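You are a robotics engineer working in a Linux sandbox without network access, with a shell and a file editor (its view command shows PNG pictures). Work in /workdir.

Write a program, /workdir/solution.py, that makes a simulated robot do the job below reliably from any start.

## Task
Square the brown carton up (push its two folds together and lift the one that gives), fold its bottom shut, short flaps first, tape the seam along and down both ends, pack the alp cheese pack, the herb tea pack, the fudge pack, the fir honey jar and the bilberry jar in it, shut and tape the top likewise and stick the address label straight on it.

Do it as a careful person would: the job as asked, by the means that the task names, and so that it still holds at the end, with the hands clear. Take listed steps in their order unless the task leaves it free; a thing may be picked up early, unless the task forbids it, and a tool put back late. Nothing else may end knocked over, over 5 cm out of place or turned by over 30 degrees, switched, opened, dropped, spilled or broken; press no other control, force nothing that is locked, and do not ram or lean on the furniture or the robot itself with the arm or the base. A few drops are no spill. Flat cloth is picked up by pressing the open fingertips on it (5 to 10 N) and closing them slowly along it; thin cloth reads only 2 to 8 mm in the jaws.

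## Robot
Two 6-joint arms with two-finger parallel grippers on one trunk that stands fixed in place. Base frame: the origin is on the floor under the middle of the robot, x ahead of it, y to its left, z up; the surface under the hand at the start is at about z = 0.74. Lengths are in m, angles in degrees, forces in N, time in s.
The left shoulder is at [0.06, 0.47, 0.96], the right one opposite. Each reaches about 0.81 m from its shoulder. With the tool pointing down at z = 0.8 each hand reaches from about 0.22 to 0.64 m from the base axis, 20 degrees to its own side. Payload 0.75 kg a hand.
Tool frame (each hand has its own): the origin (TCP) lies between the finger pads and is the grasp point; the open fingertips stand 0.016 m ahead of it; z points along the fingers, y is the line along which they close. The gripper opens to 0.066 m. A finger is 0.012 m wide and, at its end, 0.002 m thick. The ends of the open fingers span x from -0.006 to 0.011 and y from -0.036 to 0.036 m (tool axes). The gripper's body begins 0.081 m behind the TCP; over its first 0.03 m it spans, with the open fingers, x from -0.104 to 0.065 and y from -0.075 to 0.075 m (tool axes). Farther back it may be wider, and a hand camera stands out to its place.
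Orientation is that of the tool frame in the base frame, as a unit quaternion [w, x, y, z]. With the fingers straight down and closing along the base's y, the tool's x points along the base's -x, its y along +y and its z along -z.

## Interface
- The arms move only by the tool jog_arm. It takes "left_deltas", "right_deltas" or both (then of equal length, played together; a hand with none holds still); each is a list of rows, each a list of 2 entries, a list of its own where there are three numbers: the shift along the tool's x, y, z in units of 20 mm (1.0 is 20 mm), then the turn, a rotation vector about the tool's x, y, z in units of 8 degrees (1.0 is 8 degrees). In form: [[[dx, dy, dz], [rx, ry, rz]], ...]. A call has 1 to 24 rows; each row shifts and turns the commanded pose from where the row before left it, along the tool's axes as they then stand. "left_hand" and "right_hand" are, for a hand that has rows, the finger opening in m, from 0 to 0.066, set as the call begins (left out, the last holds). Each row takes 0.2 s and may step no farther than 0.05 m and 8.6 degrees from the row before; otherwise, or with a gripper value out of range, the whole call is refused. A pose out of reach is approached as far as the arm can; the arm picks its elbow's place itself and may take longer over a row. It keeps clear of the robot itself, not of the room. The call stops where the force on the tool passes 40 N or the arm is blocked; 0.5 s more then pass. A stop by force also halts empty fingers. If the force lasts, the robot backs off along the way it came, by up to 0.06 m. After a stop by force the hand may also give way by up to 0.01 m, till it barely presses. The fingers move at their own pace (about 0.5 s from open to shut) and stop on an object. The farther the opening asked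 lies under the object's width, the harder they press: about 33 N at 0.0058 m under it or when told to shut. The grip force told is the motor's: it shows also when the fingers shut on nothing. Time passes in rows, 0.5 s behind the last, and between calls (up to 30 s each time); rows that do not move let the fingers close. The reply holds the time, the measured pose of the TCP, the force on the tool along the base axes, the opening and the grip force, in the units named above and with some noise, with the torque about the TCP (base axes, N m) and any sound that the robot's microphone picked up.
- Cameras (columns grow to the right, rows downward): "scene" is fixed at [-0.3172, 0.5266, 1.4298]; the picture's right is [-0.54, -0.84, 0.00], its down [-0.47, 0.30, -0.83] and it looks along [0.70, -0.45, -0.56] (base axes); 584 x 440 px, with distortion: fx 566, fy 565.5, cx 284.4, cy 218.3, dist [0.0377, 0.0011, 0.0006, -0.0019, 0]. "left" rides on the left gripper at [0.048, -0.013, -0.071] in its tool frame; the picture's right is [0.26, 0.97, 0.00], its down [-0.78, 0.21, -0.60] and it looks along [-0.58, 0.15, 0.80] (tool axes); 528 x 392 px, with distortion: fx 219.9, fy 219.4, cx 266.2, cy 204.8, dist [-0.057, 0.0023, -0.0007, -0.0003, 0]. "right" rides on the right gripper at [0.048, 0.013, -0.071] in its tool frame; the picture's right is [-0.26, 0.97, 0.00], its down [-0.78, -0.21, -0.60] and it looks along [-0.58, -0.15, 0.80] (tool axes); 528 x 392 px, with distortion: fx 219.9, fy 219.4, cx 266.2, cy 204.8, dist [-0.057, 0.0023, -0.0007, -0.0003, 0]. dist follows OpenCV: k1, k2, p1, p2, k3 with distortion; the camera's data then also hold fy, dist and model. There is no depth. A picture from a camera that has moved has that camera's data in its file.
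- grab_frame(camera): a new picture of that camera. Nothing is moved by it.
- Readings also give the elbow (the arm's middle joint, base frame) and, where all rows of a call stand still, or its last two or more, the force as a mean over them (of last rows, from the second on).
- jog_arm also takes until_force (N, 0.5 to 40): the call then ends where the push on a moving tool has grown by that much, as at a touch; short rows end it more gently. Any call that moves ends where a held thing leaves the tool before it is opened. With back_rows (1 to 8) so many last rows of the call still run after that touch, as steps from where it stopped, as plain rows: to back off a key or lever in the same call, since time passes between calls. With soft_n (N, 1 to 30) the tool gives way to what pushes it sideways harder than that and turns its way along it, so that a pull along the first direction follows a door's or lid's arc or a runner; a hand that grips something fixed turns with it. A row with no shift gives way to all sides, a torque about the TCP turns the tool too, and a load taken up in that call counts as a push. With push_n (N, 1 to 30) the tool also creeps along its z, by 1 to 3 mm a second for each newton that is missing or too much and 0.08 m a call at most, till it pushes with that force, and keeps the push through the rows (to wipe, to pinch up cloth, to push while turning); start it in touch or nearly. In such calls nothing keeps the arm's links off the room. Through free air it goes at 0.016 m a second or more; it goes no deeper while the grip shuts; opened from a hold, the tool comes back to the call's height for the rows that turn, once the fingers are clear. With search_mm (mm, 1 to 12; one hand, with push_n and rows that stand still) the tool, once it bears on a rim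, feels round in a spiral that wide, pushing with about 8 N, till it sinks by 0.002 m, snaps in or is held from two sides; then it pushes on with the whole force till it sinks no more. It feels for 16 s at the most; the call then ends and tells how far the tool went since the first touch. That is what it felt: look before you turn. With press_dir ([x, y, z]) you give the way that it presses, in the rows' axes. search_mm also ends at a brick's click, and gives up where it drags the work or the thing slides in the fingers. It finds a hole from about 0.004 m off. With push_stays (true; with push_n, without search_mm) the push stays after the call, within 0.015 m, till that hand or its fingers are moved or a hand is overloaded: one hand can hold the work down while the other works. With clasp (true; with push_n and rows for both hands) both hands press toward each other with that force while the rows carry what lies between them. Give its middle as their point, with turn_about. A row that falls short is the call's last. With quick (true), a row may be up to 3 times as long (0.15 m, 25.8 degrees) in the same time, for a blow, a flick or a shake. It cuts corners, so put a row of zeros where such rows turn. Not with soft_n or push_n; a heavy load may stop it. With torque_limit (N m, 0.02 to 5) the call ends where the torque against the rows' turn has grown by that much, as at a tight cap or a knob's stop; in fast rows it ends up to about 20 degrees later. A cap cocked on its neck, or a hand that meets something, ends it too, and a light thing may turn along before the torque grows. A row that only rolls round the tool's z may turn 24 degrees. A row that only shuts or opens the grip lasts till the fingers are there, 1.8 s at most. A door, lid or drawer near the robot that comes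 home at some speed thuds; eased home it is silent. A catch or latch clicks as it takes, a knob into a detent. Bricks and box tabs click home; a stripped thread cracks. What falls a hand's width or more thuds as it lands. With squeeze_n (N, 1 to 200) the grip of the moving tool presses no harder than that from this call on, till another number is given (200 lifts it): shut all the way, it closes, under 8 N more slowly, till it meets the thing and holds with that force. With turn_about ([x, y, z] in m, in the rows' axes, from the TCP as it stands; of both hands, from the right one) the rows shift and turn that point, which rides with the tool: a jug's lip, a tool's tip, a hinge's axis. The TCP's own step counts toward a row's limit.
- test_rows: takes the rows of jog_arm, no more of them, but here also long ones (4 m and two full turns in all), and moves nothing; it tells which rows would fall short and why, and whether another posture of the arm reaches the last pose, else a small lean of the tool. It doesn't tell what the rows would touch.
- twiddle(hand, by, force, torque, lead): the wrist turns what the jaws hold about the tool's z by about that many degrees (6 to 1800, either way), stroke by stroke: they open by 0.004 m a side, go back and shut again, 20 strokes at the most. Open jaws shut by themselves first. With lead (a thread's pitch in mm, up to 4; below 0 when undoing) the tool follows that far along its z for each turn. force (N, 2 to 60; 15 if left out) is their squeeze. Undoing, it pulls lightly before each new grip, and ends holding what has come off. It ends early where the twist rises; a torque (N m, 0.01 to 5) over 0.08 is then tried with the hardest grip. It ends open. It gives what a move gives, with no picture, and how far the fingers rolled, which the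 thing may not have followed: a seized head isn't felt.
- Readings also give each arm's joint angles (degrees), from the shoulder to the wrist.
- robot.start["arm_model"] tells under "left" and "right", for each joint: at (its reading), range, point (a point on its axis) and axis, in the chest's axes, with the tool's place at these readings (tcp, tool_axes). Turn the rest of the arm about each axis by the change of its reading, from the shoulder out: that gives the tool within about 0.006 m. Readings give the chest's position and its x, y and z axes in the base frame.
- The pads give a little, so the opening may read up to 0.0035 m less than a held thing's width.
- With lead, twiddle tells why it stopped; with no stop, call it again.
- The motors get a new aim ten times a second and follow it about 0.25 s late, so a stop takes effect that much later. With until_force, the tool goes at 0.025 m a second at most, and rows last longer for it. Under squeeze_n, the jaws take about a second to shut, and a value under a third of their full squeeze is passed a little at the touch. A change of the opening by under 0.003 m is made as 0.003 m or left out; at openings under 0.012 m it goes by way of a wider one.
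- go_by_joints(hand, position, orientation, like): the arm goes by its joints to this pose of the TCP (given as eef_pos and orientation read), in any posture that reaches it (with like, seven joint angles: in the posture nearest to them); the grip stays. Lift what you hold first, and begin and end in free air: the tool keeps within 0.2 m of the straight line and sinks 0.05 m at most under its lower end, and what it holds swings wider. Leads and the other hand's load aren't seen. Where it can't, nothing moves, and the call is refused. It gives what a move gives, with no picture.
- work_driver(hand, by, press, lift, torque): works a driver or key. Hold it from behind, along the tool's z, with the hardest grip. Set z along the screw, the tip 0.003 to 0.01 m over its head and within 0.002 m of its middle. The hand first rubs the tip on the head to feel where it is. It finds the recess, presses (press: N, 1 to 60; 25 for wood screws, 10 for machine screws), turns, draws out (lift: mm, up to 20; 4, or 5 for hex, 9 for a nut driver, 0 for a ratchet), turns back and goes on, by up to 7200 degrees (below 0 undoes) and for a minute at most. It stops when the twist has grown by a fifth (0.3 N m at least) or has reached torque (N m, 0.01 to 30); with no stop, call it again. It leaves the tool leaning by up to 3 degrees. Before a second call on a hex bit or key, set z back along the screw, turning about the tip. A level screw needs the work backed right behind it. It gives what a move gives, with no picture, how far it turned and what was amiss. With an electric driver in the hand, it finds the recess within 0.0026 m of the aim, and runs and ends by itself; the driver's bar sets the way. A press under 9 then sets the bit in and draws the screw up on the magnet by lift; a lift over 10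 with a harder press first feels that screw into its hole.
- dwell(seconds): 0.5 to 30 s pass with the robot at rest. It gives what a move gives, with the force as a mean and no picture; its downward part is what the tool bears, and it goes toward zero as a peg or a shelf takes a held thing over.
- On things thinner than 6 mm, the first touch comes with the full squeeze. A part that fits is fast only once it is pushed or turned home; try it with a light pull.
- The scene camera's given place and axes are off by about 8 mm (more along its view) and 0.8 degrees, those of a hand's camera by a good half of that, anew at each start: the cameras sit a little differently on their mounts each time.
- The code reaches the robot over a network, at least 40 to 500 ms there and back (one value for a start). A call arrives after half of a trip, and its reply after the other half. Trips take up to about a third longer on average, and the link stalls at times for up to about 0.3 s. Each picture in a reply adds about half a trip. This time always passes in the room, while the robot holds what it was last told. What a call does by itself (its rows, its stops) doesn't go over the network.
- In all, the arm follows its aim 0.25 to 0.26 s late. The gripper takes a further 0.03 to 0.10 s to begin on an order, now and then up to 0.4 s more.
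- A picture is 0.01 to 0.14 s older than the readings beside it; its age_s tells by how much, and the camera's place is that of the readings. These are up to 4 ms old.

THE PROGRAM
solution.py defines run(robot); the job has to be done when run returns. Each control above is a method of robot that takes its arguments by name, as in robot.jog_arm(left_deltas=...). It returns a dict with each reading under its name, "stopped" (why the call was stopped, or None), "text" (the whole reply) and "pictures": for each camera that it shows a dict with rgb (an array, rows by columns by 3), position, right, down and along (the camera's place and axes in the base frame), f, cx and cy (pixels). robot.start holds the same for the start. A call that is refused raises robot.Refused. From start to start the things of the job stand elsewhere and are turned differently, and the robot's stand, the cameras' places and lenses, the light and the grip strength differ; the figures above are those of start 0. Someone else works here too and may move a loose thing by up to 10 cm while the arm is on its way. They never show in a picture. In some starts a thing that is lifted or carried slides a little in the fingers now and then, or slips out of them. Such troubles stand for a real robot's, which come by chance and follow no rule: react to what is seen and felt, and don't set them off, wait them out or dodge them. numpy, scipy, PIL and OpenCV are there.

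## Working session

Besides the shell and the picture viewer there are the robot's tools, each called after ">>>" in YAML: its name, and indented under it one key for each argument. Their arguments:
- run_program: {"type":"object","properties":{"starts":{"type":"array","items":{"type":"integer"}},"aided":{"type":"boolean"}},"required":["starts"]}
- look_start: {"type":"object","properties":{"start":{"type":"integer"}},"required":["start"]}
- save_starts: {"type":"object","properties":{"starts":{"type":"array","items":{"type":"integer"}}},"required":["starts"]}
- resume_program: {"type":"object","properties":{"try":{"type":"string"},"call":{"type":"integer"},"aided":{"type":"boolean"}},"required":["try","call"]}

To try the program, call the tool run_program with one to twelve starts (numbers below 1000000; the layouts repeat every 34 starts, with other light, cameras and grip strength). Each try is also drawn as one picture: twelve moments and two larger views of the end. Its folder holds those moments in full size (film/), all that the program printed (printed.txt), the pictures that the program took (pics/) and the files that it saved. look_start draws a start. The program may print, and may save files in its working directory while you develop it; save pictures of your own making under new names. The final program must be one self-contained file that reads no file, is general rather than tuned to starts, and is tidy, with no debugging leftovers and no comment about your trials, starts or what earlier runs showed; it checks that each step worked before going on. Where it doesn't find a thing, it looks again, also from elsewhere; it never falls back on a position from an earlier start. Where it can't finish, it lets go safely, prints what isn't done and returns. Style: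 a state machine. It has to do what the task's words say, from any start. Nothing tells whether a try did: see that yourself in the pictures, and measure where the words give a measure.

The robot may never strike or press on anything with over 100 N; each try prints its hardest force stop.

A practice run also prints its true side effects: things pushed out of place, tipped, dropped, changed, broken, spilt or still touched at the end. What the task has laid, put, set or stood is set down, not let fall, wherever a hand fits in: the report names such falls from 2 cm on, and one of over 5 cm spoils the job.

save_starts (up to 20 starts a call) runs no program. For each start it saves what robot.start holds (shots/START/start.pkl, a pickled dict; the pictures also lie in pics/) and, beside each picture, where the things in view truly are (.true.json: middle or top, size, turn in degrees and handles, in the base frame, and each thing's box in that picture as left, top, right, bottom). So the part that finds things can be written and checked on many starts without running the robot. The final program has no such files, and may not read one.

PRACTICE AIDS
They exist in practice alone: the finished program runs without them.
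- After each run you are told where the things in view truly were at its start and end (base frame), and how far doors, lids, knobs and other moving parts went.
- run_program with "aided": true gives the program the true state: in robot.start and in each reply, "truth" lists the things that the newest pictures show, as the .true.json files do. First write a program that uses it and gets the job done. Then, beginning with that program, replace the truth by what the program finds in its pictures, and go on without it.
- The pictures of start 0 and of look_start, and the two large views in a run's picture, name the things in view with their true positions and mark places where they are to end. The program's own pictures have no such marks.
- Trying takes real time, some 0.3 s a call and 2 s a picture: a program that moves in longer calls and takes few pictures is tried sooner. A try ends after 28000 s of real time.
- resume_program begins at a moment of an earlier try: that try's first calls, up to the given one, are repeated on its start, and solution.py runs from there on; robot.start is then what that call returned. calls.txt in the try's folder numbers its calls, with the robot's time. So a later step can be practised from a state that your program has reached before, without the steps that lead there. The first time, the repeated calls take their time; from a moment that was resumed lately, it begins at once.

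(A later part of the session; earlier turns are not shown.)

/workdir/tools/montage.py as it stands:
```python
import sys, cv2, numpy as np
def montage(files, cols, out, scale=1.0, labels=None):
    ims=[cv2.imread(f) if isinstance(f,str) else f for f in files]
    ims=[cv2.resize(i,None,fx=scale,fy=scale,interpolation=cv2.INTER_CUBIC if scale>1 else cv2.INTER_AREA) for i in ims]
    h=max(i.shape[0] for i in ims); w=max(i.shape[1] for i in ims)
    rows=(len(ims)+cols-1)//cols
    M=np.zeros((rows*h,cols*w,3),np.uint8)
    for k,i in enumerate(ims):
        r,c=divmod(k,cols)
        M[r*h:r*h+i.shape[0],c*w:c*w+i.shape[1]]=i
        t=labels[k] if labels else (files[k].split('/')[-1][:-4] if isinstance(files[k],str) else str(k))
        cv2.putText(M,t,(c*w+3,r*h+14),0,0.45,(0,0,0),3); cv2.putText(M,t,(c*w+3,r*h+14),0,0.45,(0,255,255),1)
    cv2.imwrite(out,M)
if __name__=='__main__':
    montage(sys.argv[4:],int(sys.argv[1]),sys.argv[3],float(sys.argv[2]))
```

View /workdir/tmp/m.png

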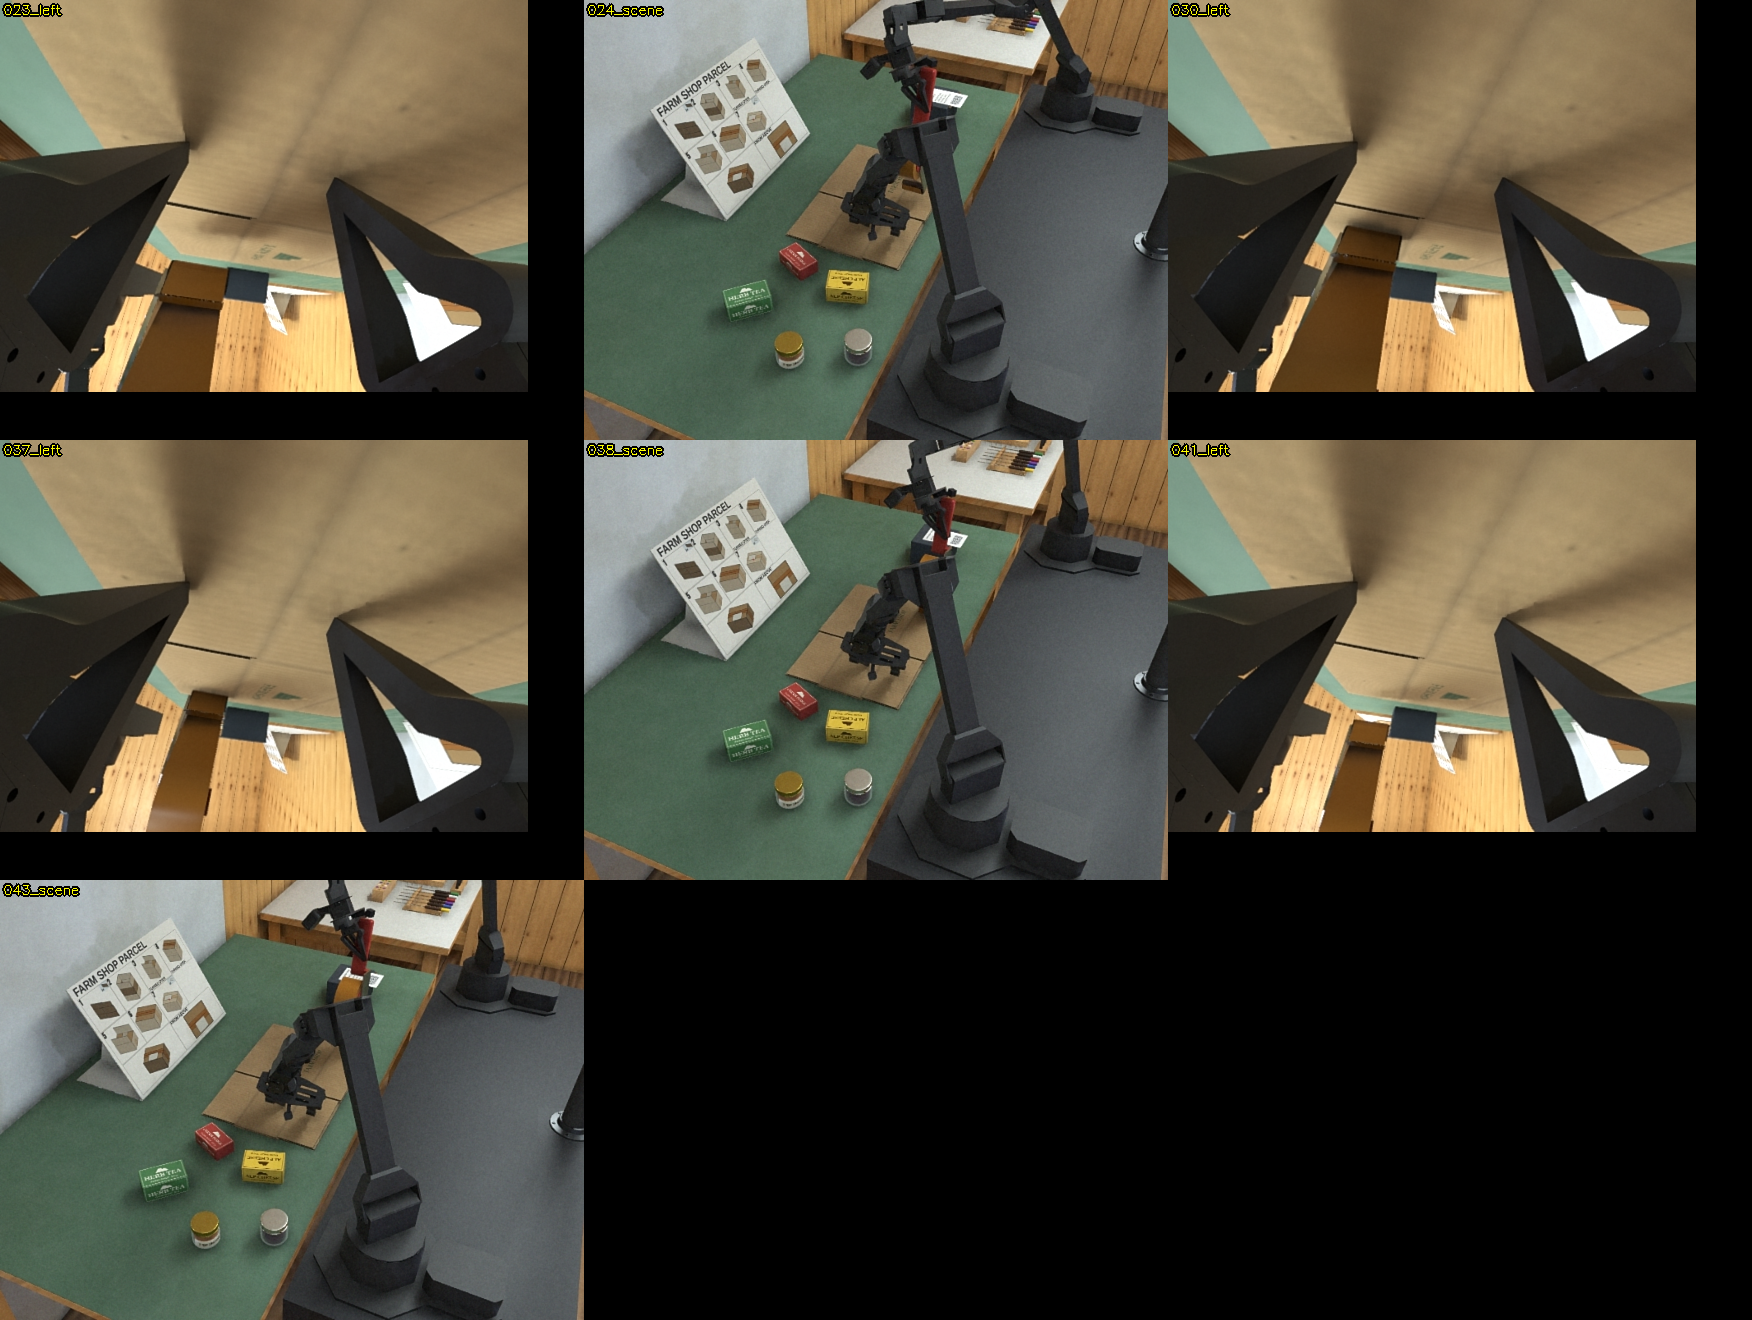

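```bash
cd /workdir; ls; ls exp tools src runs; wc -l src/xlib.py; cat src/xlib.py
```

```text
exp
pics
runs
shots
solution.py
src
start0
tmp
tools
exp:
e1.py
e2.py
e3.py
e4.py
e5.py

runs:
003_start1
004_start1
005_start1
006_start1
006_start3
006_start6
007_start1
008_start1
009_start1
010_start1
011_start1
012_start1

src:
xlib.py

tools:
last.sh
mk.sh
montage.py
v.py
178 src/xlib.py
import numpy as np, time, pickle, cv2, json
from scipy.spatial.transform import Rotation as Rot
np.set_printoptions(precision=4, suppress=True, linewidth=200)
A=lambda *v: np.array(v,float)
def unit(v): v=np.asarray(v,float); return v/np.linalg.norm(v)
def rot(axis,deg): return Rot.from_rotvec(unit(axis)*np.radians(deg)).as_matrix()
X,Y,Z=np.eye(3)
def frame(z,y):
    z=unit(z); y=np.asarray(y,float); y=unit(y-z*(y@z)); return np.column_stack([np.cross(y,z),y,z])
def frame_x(z,x):
    z=unit(z); x=np.asarray(x,float); x=unit(x-z*(x@z)); return np.column_stack([x,np.cross(z,x),z])
def quatR(q): return Rot.from_quat([q[1],q[2],q[3],q[0]]).as_matrix()
def Rquat(R): q=Rot.from_matrix(R).as_quat(); return [float(q[3]),float(q[0]),float(q[1]),float(q[2])]
DOWN=frame(-Z,Y)
FRIC=A(0.1,0.95,0.48,0.15,0.15,0.1)
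class Bot:
    def __init__(s,robot,dq=None):
        s.robot=robot; s.r=robot.start; s.n=0; s.log=[]; s.truth={}; s.T0=time.time()
        s.dq=dq or {'left':np.zeros(6),'right':np.zeros(6)}
        s.qc={}; s.qt={}; s.dir={}
        s.take(robot.start)
        if 'left_eef_pos' in s.r:
            for h in('left','right'): s.sync(h)
    def resume(s,run,n):
        L=[e for e in pickle.load(open(f'/workdir/runs/{run}/log.pkl','rb')) if e['n']<=n]
        for e in L:
            if 'qc' in e:
                s.qc,s.qt,s.dir=dict(e['qc']),dict(e['qt']),dict(e['dir']); last=e
            for t in (e.get('truth') or e['read'].get('truth') or []): s.truth[t['name']]=t
        s.n=n; s.log=[last]
        if 'left_eef_pos' not in s.r: s.r=last['read']
        if last['read']['stopped']:
            for h in('left','right'): s.sync(h)
        return s
    def take(s,r):
        if 'left_eef_pos' in r: s.r=r
        for t in r.get('truth',[]): s.truth[t['name']]=t
        return r
    def qm(s,h): return ik(h,A(*s.r[h+'_eef_pos']),quatR(s.r[h+'_orientation']),q6(s.r,h))[0]
    def pose(s,h): return fk(h,s.qm(h)+s.dq[h])
    def aim(s,h): return fk(h,s.qt[h])
    def sync(s,h): s.qc[h]=s.qm(h); s.qt[h]=s.qc[h]+s.dq[h]; s.dir[h]=np.zeros(6)
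    def force(s,h): return A(*s.r.get(h+'_mean force',s.r[h+'_contact_force']))
    def show(s,tag='',hands=('left','right')):
        o=f"[{s.n}] {tag}"
        for h in hands:
            p,R=s.pose(h); pc,Rc=s.aim(h)
            o+=f" |{h[0]} p={p.round(3)} e={((p-pc)*1000).round(0)} {np.degrees(Rot.from_matrix(R@Rc.T).as_rotvec()).round(0)} F={s.force(h).round(0)} g={s.r[h+'_finger_gap']}"
        if s.r['stopped']: o+=' STOP'
        for k in s.r:
            if 'sound' in k or 'hear' in k: o+=f' {k}:{s.r[k]}'
        print(' '.join(o.split()).replace('[ ','[').replace('. ',' ').replace('.]',']'))
    def parts(s):
        cur={t['name']:t for t in s.last_truth()}
        print('   ',' '.join(f"{n[13:].replace(' flap','').replace(' bottom','B').replace(' top','T').replace(' wall','W')}={t['now']:.0f}" for n,t in sorted(cur.items()) if 'now' in t), *[cur['brown carton'][k] for k in('centre','yaw','tilt')] if 'brown carton' in cur else '')
    def last_truth(s): return s.r.get('truth',[])
    def pic(s,*cams):
        out=[]
        for c in cams:
            r=s.take(s.robot.grab_frame(camera=c)); s.n+=1
            out.append(r['pictures'][c])
            if 'truth' in r: s.r['truth']=r['truth']
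            s.log.append(dict(n=s.n,cam=c,pic=r['pictures'][c],truth=r.get('truth'),read={k:v for k,v in s.r.items() if k not in('pictures','truth')}))
        return out[0] if len(out)==1 else out
    def save(s): pickle.dump(s.log,open('log.pkl','wb')); print(' '*6000)
    def path(s,way,step=0.03,turn=6.5,hold=0,free=False,**kw):
        """way: {hand:[(p,R),...]} equal lengths"""
        hs=list(way); seq={h:[] for h in hs}; cur={h:s.aim(h) for h in hs}
        for k in range(len(way[hs[0]])):
            n=1
            for h in hs:
                p,R=way[h][k]; p0,R0=cur[h]
                n=max(n,int(np.ceil(np.linalg.norm(p-p0)/step-1e-6)),int(np.ceil(np.degrees(Rot.from_matrix(R@R0.T).magnitude())/turn-1e-6)))
            for h in hs:
                p,R=way[h][k]; p0,R0=cur[h]; w=Rot.from_matrix(R@R0.T).as_rotvec()
                seq[h]+=[(p0+(p-p0)*i/n,Rot.from_rotvec(w*i/n).as_matrix()@R0) for i in range(1,n+1)]
                cur[h]=(p,R)
        Q={}
        for h in hs:
            q=s.qt[h]; Q[h]=[]
            for i,(p,R) in enumerate(seq[h]+[cur[h]]*hold):
                q,m=ik(h,p,R,q); Q[h].append(q)
                if m<0: s.save(); raise RuntimeError(f'unreachable {h} row {i}/{len(seq[h])} {p} q={q} m={m}')
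        return s.play(Q,free,**kw)
    def play(s,Q,free=False,**kw):
        hs=list(Q); N=len(Q[hs[0]]); q0={h:s.qt[h] for h in hs}
        for a in range(0,N,24):
            args=dict(kw)
            for h in hs:
                rows=[]; p0,R0=fk(h,s.qc[h])
                for q in Q[h][a:a+24]:
                    s.dir[h]=np.clip(s.dir[h]+np.clip((q-s.qt[h])/0.15,-1,1),-1,1); s.qt[h]=q
                    s.qc[h]=q-s.dq[h]+FRIC*s.dir[h]; p,R=fk(h,s.qc[h])
                    rows.append([(R0.T@(p-p0)/0.02).tolist(),(np.degrees(Rot.from_matrix(R0.T@R).as_rotvec())/8).tolist()]); p0,R0=p,R
                args[h+'_deltas']=rows
            s.take(s.robot.jog_arm(**args)); s.n+=1
            s.log.append(dict(n=s.n,qc=dict(s.qc),qt=dict(s.qt),dir=dict(s.dir),read={k:v for k,v in s.r.items() if k not in('pictures',)}))
            if s.r['stopped']:
                print('stopped:',s.r['stopped'][:120])
                for h in hs: s.sync(h)
                return False
        if free:
            for h in hs: s.qc[h]=s.qc[h]+0.7*(s.qm(h)+s.dq[h]-s.qt[h])
        return True
    def jgo(s,goal,hold=1,**kw):
        """joint-space move; goal {hand:q}"""
        n=1
        while True:
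            Q={h:[s.qt[h]+(goal[h]-s.qt[h])*i/n for i in range(n+1)] for h in goal}; ok=True
            for h in goal:
                F=[fk(h,q) for q in Q[h]]
                for (p0,R0),(p1,R1) in zip(F,F[1:]): ok&=np.linalg.norm(p1-p0)<0.032 and np.degrees(Rot.from_matrix(R0.T@R1).magnitude())<6.8
                ok&=np.abs(goal[h]-s.qt[h]).max()/n<12
            if ok: break
            n+=1
        return s.play({h:Q[h][1:]+[goal[h]]*hold for h in goal},True,**kw)
    def go(s,h,p,R=None,gap=None,**kw):
        if gap is not None: kw[h+'_hand']=gap
        return s.path({h:[(A(*p),s.aim(h)[1] if R is None else R)]},**kw)
    def by(s,h,d,**kw): return s.go(h,s.aim(h)[0]+A(*d),**kw)
    def grip(s,h,gap,**kw): return s.go(h,s.aim(h)[0],gap=gap,hold=3,**kw)
    def both(s,l,r,**kw): return s.path({'left':[l],'right':[r]},**kw)
def tip(p,R): return A(*p)-0.016*R[:,2],R
DQ1={'left':A(-1.4,-0.4,0.5,3.6,-0.1,-1.7),'right':A(-0.9,0.7,-0.6,2.3,0.4,0.4)}
CAM={'left':(A(0.048,-0.013,-0.071),A(0.26,0.97,0),A(-0.78,0.21,-0.60),A(-0.58,0.15,0.80)),
     'right':(A(0.048,0.013,-0.071),A(-0.26,0.97,0),A(-0.78,-0.21,-0.60),A(-0.58,-0.15,0.80))}
def look_pose(h,eye,target,up):
    """tool pose so that the camera at eye looks at target, with the picture's up along `up`"""
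    a=unit(A(*target)-A(*eye)); d=-A(*up); d=unit(d-a*(d@a)); r=np.cross(d,a)
    c,cr,cd,ca=CAM[h]; M=Rot.from_matrix(np.column_stack([unit(cr),unit(cd),unit(ca)])).as_matrix()
    R=np.column_stack([r,d,a])@M.T
    return A(*eye)-R@c,R
SIDE={'left':-1.0,'right':1.0}
L1,L2,L3,BEND=0.30594,0.3,0.2,11.31
LIM=np.array([[-175,175],[-104,70],[2,178],[-175,175],[-105,126],[-175,175]],float)
def shoulder(h): return A(0.06,-0.47*SIDE[h],0.96)
def Rz(d): c,s=np.cos(np.radians(d)),np.sin(np.radians(d)); return np.array([[c,-s,0],[s,c,0],[0,0,1]])
def Ry(d): c,s=np.cos(np.radians(d)),np.sin(np.radians(d)); return np.array([[c,0,s],[0,1,0],[-s,0,c]])
def Rx(d): c,s=np.cos(np.radians(d)),np.sin(np.radians(d)); return np.array([[1,0,0],[0,c,-s],[0,s,c]])
def fk(h,q,full=False):
    s=SIDE[h]; R1=Rz(s*q[0]); e=shoulder(h)+R1@Ry(q[1]+BEND)[:,2]*L1; R3=R1@Ry(q[1]+q[2]); w=e+R3[:,2]*L2
    R=R3@Rz(s*q[3])@Ry(q[4])@Rz(s*q[5])
    return (w+R[:,2]*L3,R,e,w) if full else (w+R[:,2]*L3,R)
def wrap(a): return (a+180)%360-180
def ik(h,p,R,near=None,flip=None):
    s=SIDE[h]; d=p-L3*R[:,2]-shoulder(h); D=np.linalg.norm(d)
    c=np.clip((D*D-L1*L1-L2*L2)/(2*L1*L2),-1,1); el=np.degrees(np.arccos(c))
    az=np.degrees(np.arctan2(d[1],d[0])); lean=np.degrees(np.arctan2(np.hypot(d[0],d[1]),d[2]))
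    a=np.degrees(np.arctan2(L2*np.sin(np.radians(el)),L1+L2*c))
    q2=lean-a-BEND; q3=el+BEND
    M=(Rz(az)@Ry(q2+q3)).T@R
    b=np.degrees(np.arccos(np.clip(M[2,2],-1,1))); a4=np.degrees(np.arctan2(M[1,2],M[0,2])); a6=np.degrees(np.arctan2(M[2,1],-M[2,0]))
    S=[A(s*az,q2,q3,s*a4,b,s*a6),A(s*az,q2,q3,s*wrap(a4+180),-b,s*wrap(a6+180))]
    if near is not None:
        S=[near+wrap(q-near) for q in S]; q=min(S,key=lambda q:np.abs(q-near).sum())
    else: q=S[flip or 0]
    m=min((q-LIM[:,0]).min(),(LIM[:,1]-q).min(),(0.603-D)*1000)
    return q,m
def q6(r,h): q=r[h+'_joint angles']; return A(q[0],q[1],*q[3:])
def q7(q): return [float(v) for v in (q[0],q[1],0,*q[2:])]
def jac(h,q):
    s=SIDE[h]; p,R,e,w=fk(h,q,True); R1=Rz(s*q[0]); R3=R1@Ry(q[1]+q[2])
    ax=[s*Z,R1[:,1],R1[:,1],s*R3[:,2],(R3@Rz(s*q[3]))[:,1],s*R[:,2]]; pt=[shoulder(h),shoulder(h),e,w,w,w]
    return np.array([np.r_[np.cross(a,p-o),a] for a,o in zip(ax,pt)]).T
def gun_true(b,h='right'):
    t=[t for t in b.last_truth() if t['name']=='red tape gun']
    if not t: return None
    t=t[0]; c=A(*t['centre']); v=c-A(*t['handles'][0]); y=b.pose(h)[1][:,1]*b.gsign
    R=Rot.align_vectors([unit(v),y],[unit((0.094,0.0163,0)),Y],weights=[10,1])[0].as_matrix()
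    return c-R@A(-0.141,0.051,0),R
def gun_rel(b,h='right'):
    g=gun_true(b,h)
    if g is None: return None
    p,R=b.pose(h); return R.T@(g[0]-p),R.T@g[1]
def gun_show(b,h='right'):
    g=gun_true(b,h)
    if g: r=gun_rel(b,h); print('    roller',g[0].round(3),'nose',g[1][:,0].round(2),'axis',g[1][:,2].round(2),'in tool',r[0].round(3),'beta',np.degrees(np.arctan2(r[1][2,0],-r[1][0,0]*b.gsign)).round(0))
def tool_for(rel,p,Rg): R=Rg@rel[1].T; return A(*p)-R@rel[0],R
```

```bash
cd /workdir; cat exp/e4.py; echo ------; cat exp/e5.py; echo -----; cat tools/last.sh tools/mk.sh; cat tools/v.py
```

```text
def run(robot):
    b=Bot(robot,DQ1)
    G=Rz(5.5); hc=A(0.34,-0.318,0.769)   # handle middle
    R=G@DOWN; g=hc+G@A(0.035,0,-0.004)
    b.both((A(0.35,0.3,1.0),DOWN),(g+A(0,0,0.1),R),hold=1,free=True,right_hand=0.05); b.pic('right')
    b.go('right',g,hold=2,step=0.015); b.show('at',['right']); b.pic('right')
    b.grip('right',0.0); b.show('grip',['right']); b.pic('right'); print(b.truth.get('red tape gun'), b.r['right_finger_force'])
    b.by('right',(0,0,0.03),step=0.01,hold=2); b.show('lift',['right']); b.pic('right'); print(b.truth.get('red tape gun'))
    b.by('right',(0,0,0.2),step=0.02,hold=2); b.show('lift',['right']); b.pic('right','scene'); print(b.truth.get('red tape gun'))
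    b.by('right',(0,0,0),hold=15); b.pic('right'); print(b.truth.get('red tape gun'))
    b.save()
------
def GR(lean): return Rx(lean)@np.column_stack([-Z,Y,X])   # lean>0: handle toward -y (leading)
def run(robot):
    b=Bot(robot,DQ1).resume('011_start1',12); b.gsign=1
    b.pic('right','scene'); gun_show(b); rel=gun_rel(b)
    RL=Rx(-30)@frame_x(-Z,Y)
    b.both(tip((0.36,0.10,0.80),RL),tool_for(rel,(0.33,-0.2,0.83),GR(0)),hold=2,free=True,step=0.02); b.pic('right'); gun_show(b); rel=gun_rel(b)
    b.both(tip((0.36,0.10,0.746),RL),tool_for(rel,(0.33,-0.03,0.80),GR(15)),hold=2,step=0.02); b.show(); gun_show(b); b.pic('left','scene')
    for z in(0.775,0.768,0.763,0.758):
        b.go('right',*tool_for(rel,(0.33,-0.03,z),GR(15)),hold=3,step=0.005); b.show(z); gun_show(b)
    b.pic('left')
    for y in(-0.05,-0.08,-0.12,-0.16):
        b.go('right',*tool_for(rel,(0.33,y,0.758),GR(15)),hold=2,step=0.005); b.show(y); gun_show(b)
    b.pic('left','scene')
    for z in(0.78,0.81):
        b.go('right',*tool_for(rel,(0.33,-0.17,z),GR(15)),hold=2,step=0.005); b.show(z); gun_show(b)
    b.pic('left','scene')
    b.save()
-----
#!/bin/bash
# usage: last.sh [cols scale pattern]  prints log of newest run; montage of pics
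cd /workdir; d=$(ls -dt runs/* | head -1); echo $d; grep -v '^\s*$' $d/printed.txt | cut -c1-260
if [ -n "$1" ]; then python3 tools/montage.py $1 $2 tmp/m.png $(ls $d/pics/*${3}*.png | grep -v '/000_' | tail -${4:-40}); fi
#!/bin/bash
cd /workdir; cat src/xlib.py "$@" > solution.py
import cv2, json, numpy as np, sys
sys.path.insert(0,'/workdir/tools')
from montage import montage
np.set_printoptions(precision=4, suppress=True, linewidth=200)
def load(f):
    d=json.load(open(f[:-4]+'.json')); d={k:(np.array(v) if isinstance(v,list) else v) for k,v in d.items()}; d['rgb']=cv2.imread(f)[...,::-1].copy(); return d
def K(d): return np.array([[d['f'],0,d['cx']],[0,d['fy'],d['cy']],[0,0,1]])
def Rw(d): return np.column_stack([d['right'],d['down'],d['along']])
def rays(d,px):
    u=cv2.undistortPointsIter(np.array(px,float).reshape(-1,1,2),K(d),d['dist'],None,None,(3,50,1e-9)).reshape(-1,2)
    return np.column_stack([u,np.ones(len(u))])@Rw(d).T
def onz(d,px,z):
    r=rays(d,px); return d['position']+r*((z-d['position'][2])/r[:,2])[:,None]
def proj(d,P):
    c=(np.array(P,float).reshape(-1,3)-d['position'])@Rw(d)
    return cv2.projectPoints(c,np.zeros(3),np.zeros(3),K(d),d['dist'])[0].reshape(-1,2)
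def ortho(d,z,x0,x1,y0,y1,res=0.0005,grid=0.02):
    xs=np.arange(x1,x0,-res); ys=np.arange(y1,y0,-res)
    P=np.stack(np.broadcast_arrays(xs[:,None],ys[None,:],z),-1)
    m=proj(d,P).reshape(len(xs),len(ys),2).astype(np.float32)
    im=cv2.remap(d['rgb'][...,::-1].copy(),m[...,0],m[...,1],cv2.INTER_CUBIC)
    for x in np.arange(np.ceil(x0/grid)*grid,x1,grid):
        r=int(round((x1-x)/res)); im[r:r+1,::4]=255; cv2.putText(im,f'{x:.2f}',(0,r),0,0.4,(0,255,255))
    for y in np.arange(np.ceil(y0/grid)*grid,y1,grid):
        c=int(round((y1-y)/res)); im[::4,c:c+1]=255; cv2.putText(im,f'{y:.2f}',(c,12),0,0.35,(0,255,255))
    return im
def crop(f,x0,y0,x1,y1,s=3,grid=20):
    im=cv2.imread(f) if isinstance(f,str) else f
    im=cv2.resize(im[y0:y1,x0:x1],None,fx=s,fy=s,interpolation=cv2.INTER_CUBIC)
    if grid:
        for x in range(-(-x0//grid)*grid,x1,grid):
            c=int((x-x0+.5)*s); im[::6,c:c+1]=255; cv2.putText(im,str(x),(c,12),0,0.4,(0,255,255))
        for y in range(-(-y0//grid)*grid,y1,grid):
            c=int((y-y0+.5)*s); im[c:c+1,::6]=255; cv2.putText(im,str(y),(0,c),0,0.4,(0,255,255))
    return im
```

View /workdir/start0/pics/000_scene.png

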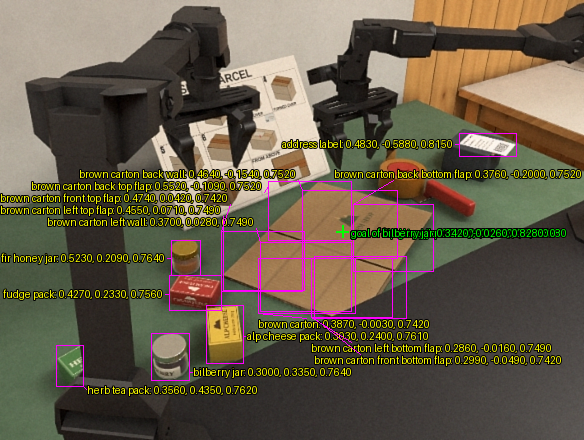

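```bash
cd /workdir; ls runs/012_start1 runs/012_start1/* | head -80; grep -v '^\s*$' runs/012_start1/printed.txt | cut -c1-250; ls tmp; cat shots/1/pics/*scene*.true.json | head -c 5000
```

```text
runs/012_start1/calls.txt
runs/012_start1/film.png
runs/012_start1/log.pkl
runs/012_start1/printed.txt
runs/012_start1/solution.py

runs/012_start1:
calls.txt
film
film.png
log.pkl
pics
printed.txt
solution.py

runs/012_start1/film:
00_0s.png
01_6s.png
02_14s.png
03_20s.png
04_27s.png
05_28s.png
06_34s.png
07_40s.png
08_46s.png
09_52s.png
10_53s.png
11_53s.png

runs/012_start1/pics:
016_right.json
016_right.png
018_scene.json
018_scene.png
020_right.json
020_right.png
023_left.json
023_left.png
024_scene.json
024_scene.png
030_left.json
030_left.png
037_left.json
037_left.png
038_scene.json
038_scene.png
041_left.json
041_left.png
043_scene.json
043_scene.png
    roller [ 0.488 -0.338  0.81 ] nose [ 0.5   0.07 -0.86] axis [0.86 0.08 0.5 ] in tool [-0.111 -0.032  0.181] beta 60.0
    roller [ 0.328 -0.205  0.827] nose [-0.01 -0.01 -1.  ] axis [ 1.   -0.   -0.01] in tool [-0.108 -0.034  0.182] beta 60.0
[17] |l p=[0.362 0.104 0.769] e=[2 -4 9] [-1 -0 0] F=[-5 7 15] g=0.066 |r p=[0.329 -0.049 1.007] e=[2 0 -6] [-1 0 -0] F=[-5 -6 -6] g=0.0218
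    roller [ 0.332 -0.032  0.796] nose [-0.    0.25 -0.97] axis [ 1.   -0.01 -0.  ] in tool [-0.107 -0.032  0.181] beta 60.0
[20] 0.775 |l p=[0.363 0.104 0.769] e=[3 -4 9] [-1 -1 0] F=[-5 7 16] g=0.066 |r p=[0.329 -0.049 0.982] e=[2 0 -6] [-1 0 -0] F=[2 1 -3] g=0.0218
    roller [ 0.331 -0.032  0.771] nose [-0.    0.25 -0.97] axis [ 1.   -0.01 -0.  ] in tool [-0.107 -0.032  0.181] beta 60.0
[21] 0.768 |l p=[0.363 0.104 0.769] e=[3 -4 9] [-1 -1 0] F=[-4 7 15] g=0.066 |r p=[0.328 -0.049 0.977] e=[2 -0 -5] [-1 0 -0] F=[3 2 4] g=0.0218
    roller [ 0.33  -0.035  0.765] nose [-0.    0.23 -0.97] axis [ 1.   -0.01 -0.  ] in tool [-0.107 -0.033  0.18 ] beta 60.0
[22] 0.763 |l p=[0.363 0.104 0.769] e=[3 -4 9] [-1 -1 0] F=[-5 8 16] g=0.066 |r p=[0.327 -0.048 0.976] e=[0 1 -0] [-0 0 -0] F=[5 4 12] g=0.0218
    roller [ 0.331 -0.031  0.765] nose [ 0.01  0.25 -0.97] axis [ 1.   -0.01  0.01] in tool [-0.109 -0.034  0.179] beta 59.0
[23] 0.758 |l p=[0.363 0.104 0.769] e=[3 -4 9] [-1 -1 0] F=[-5 8 17] g=0.066 |r p=[0.326 -0.047 0.976] e=[-0 2 4] [0 0 -0] F=[5 3 14] g=0.0218
    roller [ 0.331 -0.029  0.766] nose [ 0.01  0.25 -0.97] axis [ 1.   -0.01  0.01] in tool [-0.109 -0.034  0.178] beta 59.0
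[25] -0.05 |l p=[0.363 0.104 0.769] e=[3 -4 9] [-1 -1 0] F=[-5 8 18] g=0.066 |r p=[0.324 -0.067 0.976] e=[-2 2 4] [1 0 0] F=[5 6 4] g=0.0218
    roller [ 0.329 -0.047  0.766] nose [ 0.01  0.26 -0.97] axis [1.   0.   0.01] in tool [-0.109 -0.034  0.179] beta 59.0
[26] -0.08 |l p=[0.363 0.103 0.769] e=[3 -5 9] [-1 -1 0] F=[-5 7 17] g=0.066 |r p=[0.324 -0.097 0.977] e=[-3 2 5] [1 0 0] F=[5 5 4] g=0.0218
    roller [ 0.329 -0.075  0.765] nose [ 0.01  0.27 -0.96] axis [1.   0.   0.01] in tool [-0.109 -0.034  0.179] beta 59.0
[27] -0.12 |l p=[0.364 0.103 0.769] e=[4 -5 9] [-1 -1 -0] F=[-4 7 17] g=0.066 |r p=[0.325 -0.137 0.977] e=[-1 2 6] [1 0 0] F=[4 5 4] g=0.0218
    roller [ 0.332 -0.115  0.766] nose [ 0.02  0.27 -0.96] axis [ 1.   -0.    0.02] in tool [-0.11  -0.034  0.179] beta 59.0
[28] -0.16 |l p=[0.364 0.103 0.769] e=[4 -5 9] [-1 -1 -0] F=[-4 7 17] g=0.066 |r p=[0.325 -0.175 0.978] e=[-1 4 6] [1 -0 0] F=[4 4 3] g=0.0218
    roller [ 0.332 -0.153  0.766] nose [ 0.02  0.27 -0.96] axis [ 1.   -0.    0.02] in tool [-0.109 -0.034  0.18 ] beta 59.0
[31] 0.78 |l p=[0.364 0.103 0.769] e=[4 -5 9] [-1 -1 -0] F=[-4 7 17] g=0.066 |r p=[0.327 -0.189 0.99 ] e=[0 0 -4] [-1 1 -0] F=[-1 0 -7] g=0.0218
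    roller [ 0.331 -0.174  0.777] nose [ 0.01  0.24 -0.97] axis [ 1.   -0.01  0.01] in tool [-0.11  -0.035  0.179] beta 59.0
[32] 0.81 |l p=[0.364 0.103 0.769] e=[4 -5 9] [-1 -1 -0] F=[-4 6 17] g=0.066 |r p=[0.327 -0.19 1.019] e=[0 -1 -5] [-1 0 -0] F=[-0 -0 -7] g=0.0218
    roller [ 0.331 -0.174  0.806] nose [ 0.01  0.24 -0.97] axis [ 1.   -0.    0.01] in tool [-0.109 -0.035  0.18 ] beta 59.0
a.py
b.py
c.py
camerr.pkl
m.png
{"time_s": 0.0, "things": [{"name": "brown carton", "centre": [0.418, 0.085, 0.742], "size": [0.24, 0.111, 0.004], "yaw": -90.0, "tilt": 0, "foot_top_z": [0.74, 0.743], "box": [234, 214, 309, 263]}, {"name": "alp cheese pack", "centre": [0.353, 0.302, 0.761], "size": [0.085, 0.052, 0.042], "yaw": 19.0, "tilt": 0, "foot_top_z": [0.74, 0.782], "box": [242, 270, 285, 304]}, {"name": "brown carton inside", "top": [0.368, 0.085, 0.828], "size": [0.228, 0.158], "yaw": -90.0}, {"name": "herb tea pack", "centre": [0.52, 0.42, 0.762], "size": [0.09, 0.05, 0.045], "yaw": -135.0, "tilt": 0, "foot_top_z": [0.74, 0.785], "box": [138, 280, 190, 323]}, {"name": "fudge pack", "centre": [0.486, 0.273, 0.756], "size": [0.08, 0.048, 0.032], "yaw": 155.0, "tilt": 0, "foot_top_z": [0.74, 0.772], "box": [195, 242, 234, 281]}, {"name": "fir honey jar", "centre": [0.382, 0.494, 0.764], "size": [0.052, 0.052, 0.049], "yaw": -117.0, "tilt": 0, "foot_top_z": [0.74, 0.789], "box": [190, 331, 220, 369]}, {"name": "bilberry jar", "centre": [0.268, 0.436, 0.764], "size": [0.052, 0.052, 0.049], "yaw": 41.0, "tilt": 0, "foot_top_z": [0.74, 0.789], "box": [260, 328, 288, 366]}, {"name": "address label", "centre": [0.393, -0.45, 0.815], "size": [0.076, 0.114, 0.0], "yaw": -90.0, "tilt": 0, "foot_top_z": [0.814, 0.816], "box": [343, 88, 384, 108]}, {"name": "brown carton back bottom flap",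 "centre": [0.319, -0.085, 0.752], "handles": [[0.284, -0.124, 0.752]], "moves": "turns", "axis": [0.0, -1.0, 0.0], "pivot": [0.362, -0.085, 0.752], "now": 0.0, "shut_open": [90.0, 0.0], "box": [308, 163, 368, 223]}, {"name": "brown carton back wall", "centre": [0.418, -0.085, 0.752], "moves": "turns", "axis": [-1.0, 0.0, 0.0], "pivot": [0.418, -0.205, 0.75], "now": 178.0, "shut_open": [90.0, 0.0], "box": [266, 152, 342, 214]}, {"name": "brown carton front bottom flap", "centre": [0.319, 0.085, 0.742], "handles": [[0.284, 0.124, 0.742]], "moves": "turns", "axis": [0.0, 1.0, 0.0], "pivot": [0.362, 0.085, 0.742], "now": 0.0, "shut_open": [90.0, 0.0], "box": [279, 210, 350, 273]}, {"name": "brown carton left bottom flap", "centre": [0.323, 0.12, 0.749], "handles": [[0.288, 0.093, 0.75]], "moves": "turns", "axis": [0.0, -1.0, 0.03], "pivot": [0.366, 0.12, 0.749], "now": 0.0, "shut_open": [90.0, 0.0], "box": [278, 214, 339, 272]}, {"name": "brown carton left wall", "centre": [0.418, 0.12, 0.749], "moves": "turns", "axis": [-1.0, 0.0, 0.0], "pivot": [0.418, 0.035, 0.75], "now": 2.0, "shut_open": [90.0, 0.0], "box": [235, 203, 307, 261]}, {"name": "brown carton back top flap", "centre": [0.517, -0.085, 0.752], "handles": [[0.552, -0.085, 0.752]], "moves": "turns", "axis": [0.0, 1.0, 0.0], "pivot": [0.474, -0.085, 0.752], "now": 0.0, "shut_open": [90.0, 0.0], "box": [244, 145, 302, 201]}, {"name": "brown carton front top flap", "centre": [0.517, 0.085, 0.742], "handles": [[0.552, 0.085, 0.742]], "moves": "turns", "axis": [0.0, -1.0, 0.0], "pivot": [0.474, 0.085, 0.742], "now": 0.0, "shut_open": [90.0, 0.0], "box": [201, 196, 266, 247]}, {"name": "brown carton left top flap", "centre": [0.513, 0.12, 0.749], "handles": [[0.548, 0.12, 0.749]], "moves": "turns", "axis": [0.0, 1.0, -0.03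], "pivot": [0.47, 0.12, 0.749], "now": 0.0, "shut_open": [90.0, 0.0], "box": [203, 197, 266, 246]}]}
```

```bash
cd /workdir; ls runs/011_start1/pics runs/006_start1/pics | tr '\n' ' '; python3 tools/montage.py 2 1.5 tmp/m.png runs/012_start1/pics/023_left.png runs/012_start1/pics/030_left.png runs/012_start1/pics/037_left.png runs/012_start1/pics/041_left.png
```

```text
runs/006_start1/pics: 000_left.json 000_left.png 000_right.json 000_right.png 000_scene.json 000_scene.png 004_left.json 004_left.png 006_left.json 006_left.png 009_left.json 009_left.png 011_left.json 011_left.png 014_left.json 014_left.png 016_left.json 016_left.png 019_left.json 019_left.png 022_left.json 022_left.png 024_left.json 024_left.png 027_left.json 027_left.png 029_left.json 029_left.png 032_left.json 032_left.png 034_left.json 034_left.png 037_left.json 037_left.png 039_left.json 039_left.png 042_left.json 042_left.png 044_left.json 044_left.png 047_left.json 047_left.png 049_left.json 049_left.png 052_left.json 052_left.png 054_left.json 054_left.png 057_left.json 057_left.png 061_right.json 061_right.png 063_right.json 063_right.png 066_right.json 066_right.png 068_right.json 068_right.png 071_right.json 071_right.png 073_right.json 073_right.png 076_right.json 076_right.png 078_right.json 078_right.png 080_right.json 080_right.png 083_right.json 083_right.png 085_right.json 085_right.png 088_right.json 088_right.png 090_right.json 090_right.png 092_right.json 092_right.png 095_right.json 095_right.png 097_right.json 097_right.png 099_right.json 099_right.png 102_right.json 102_right.png 104_right.json 104_right.png 106_right.json 106_right.png 109_right.json 109_right.png 111_right.json 111_right.png 114_scene.json 114_scene.png  runs/011_start1/pics: 000_left.json 000_left.png 000_right.json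 000_right.png 000_scene.json 000_scene.png 002_right.json 002_right.png 005_right.json 005_right.png 007_right.json 007_right.png 009_right.json 009_right.png 012_right.json 012_right.png 013_scene.json 013_scene.png 015_right.json 015_right.png 
```

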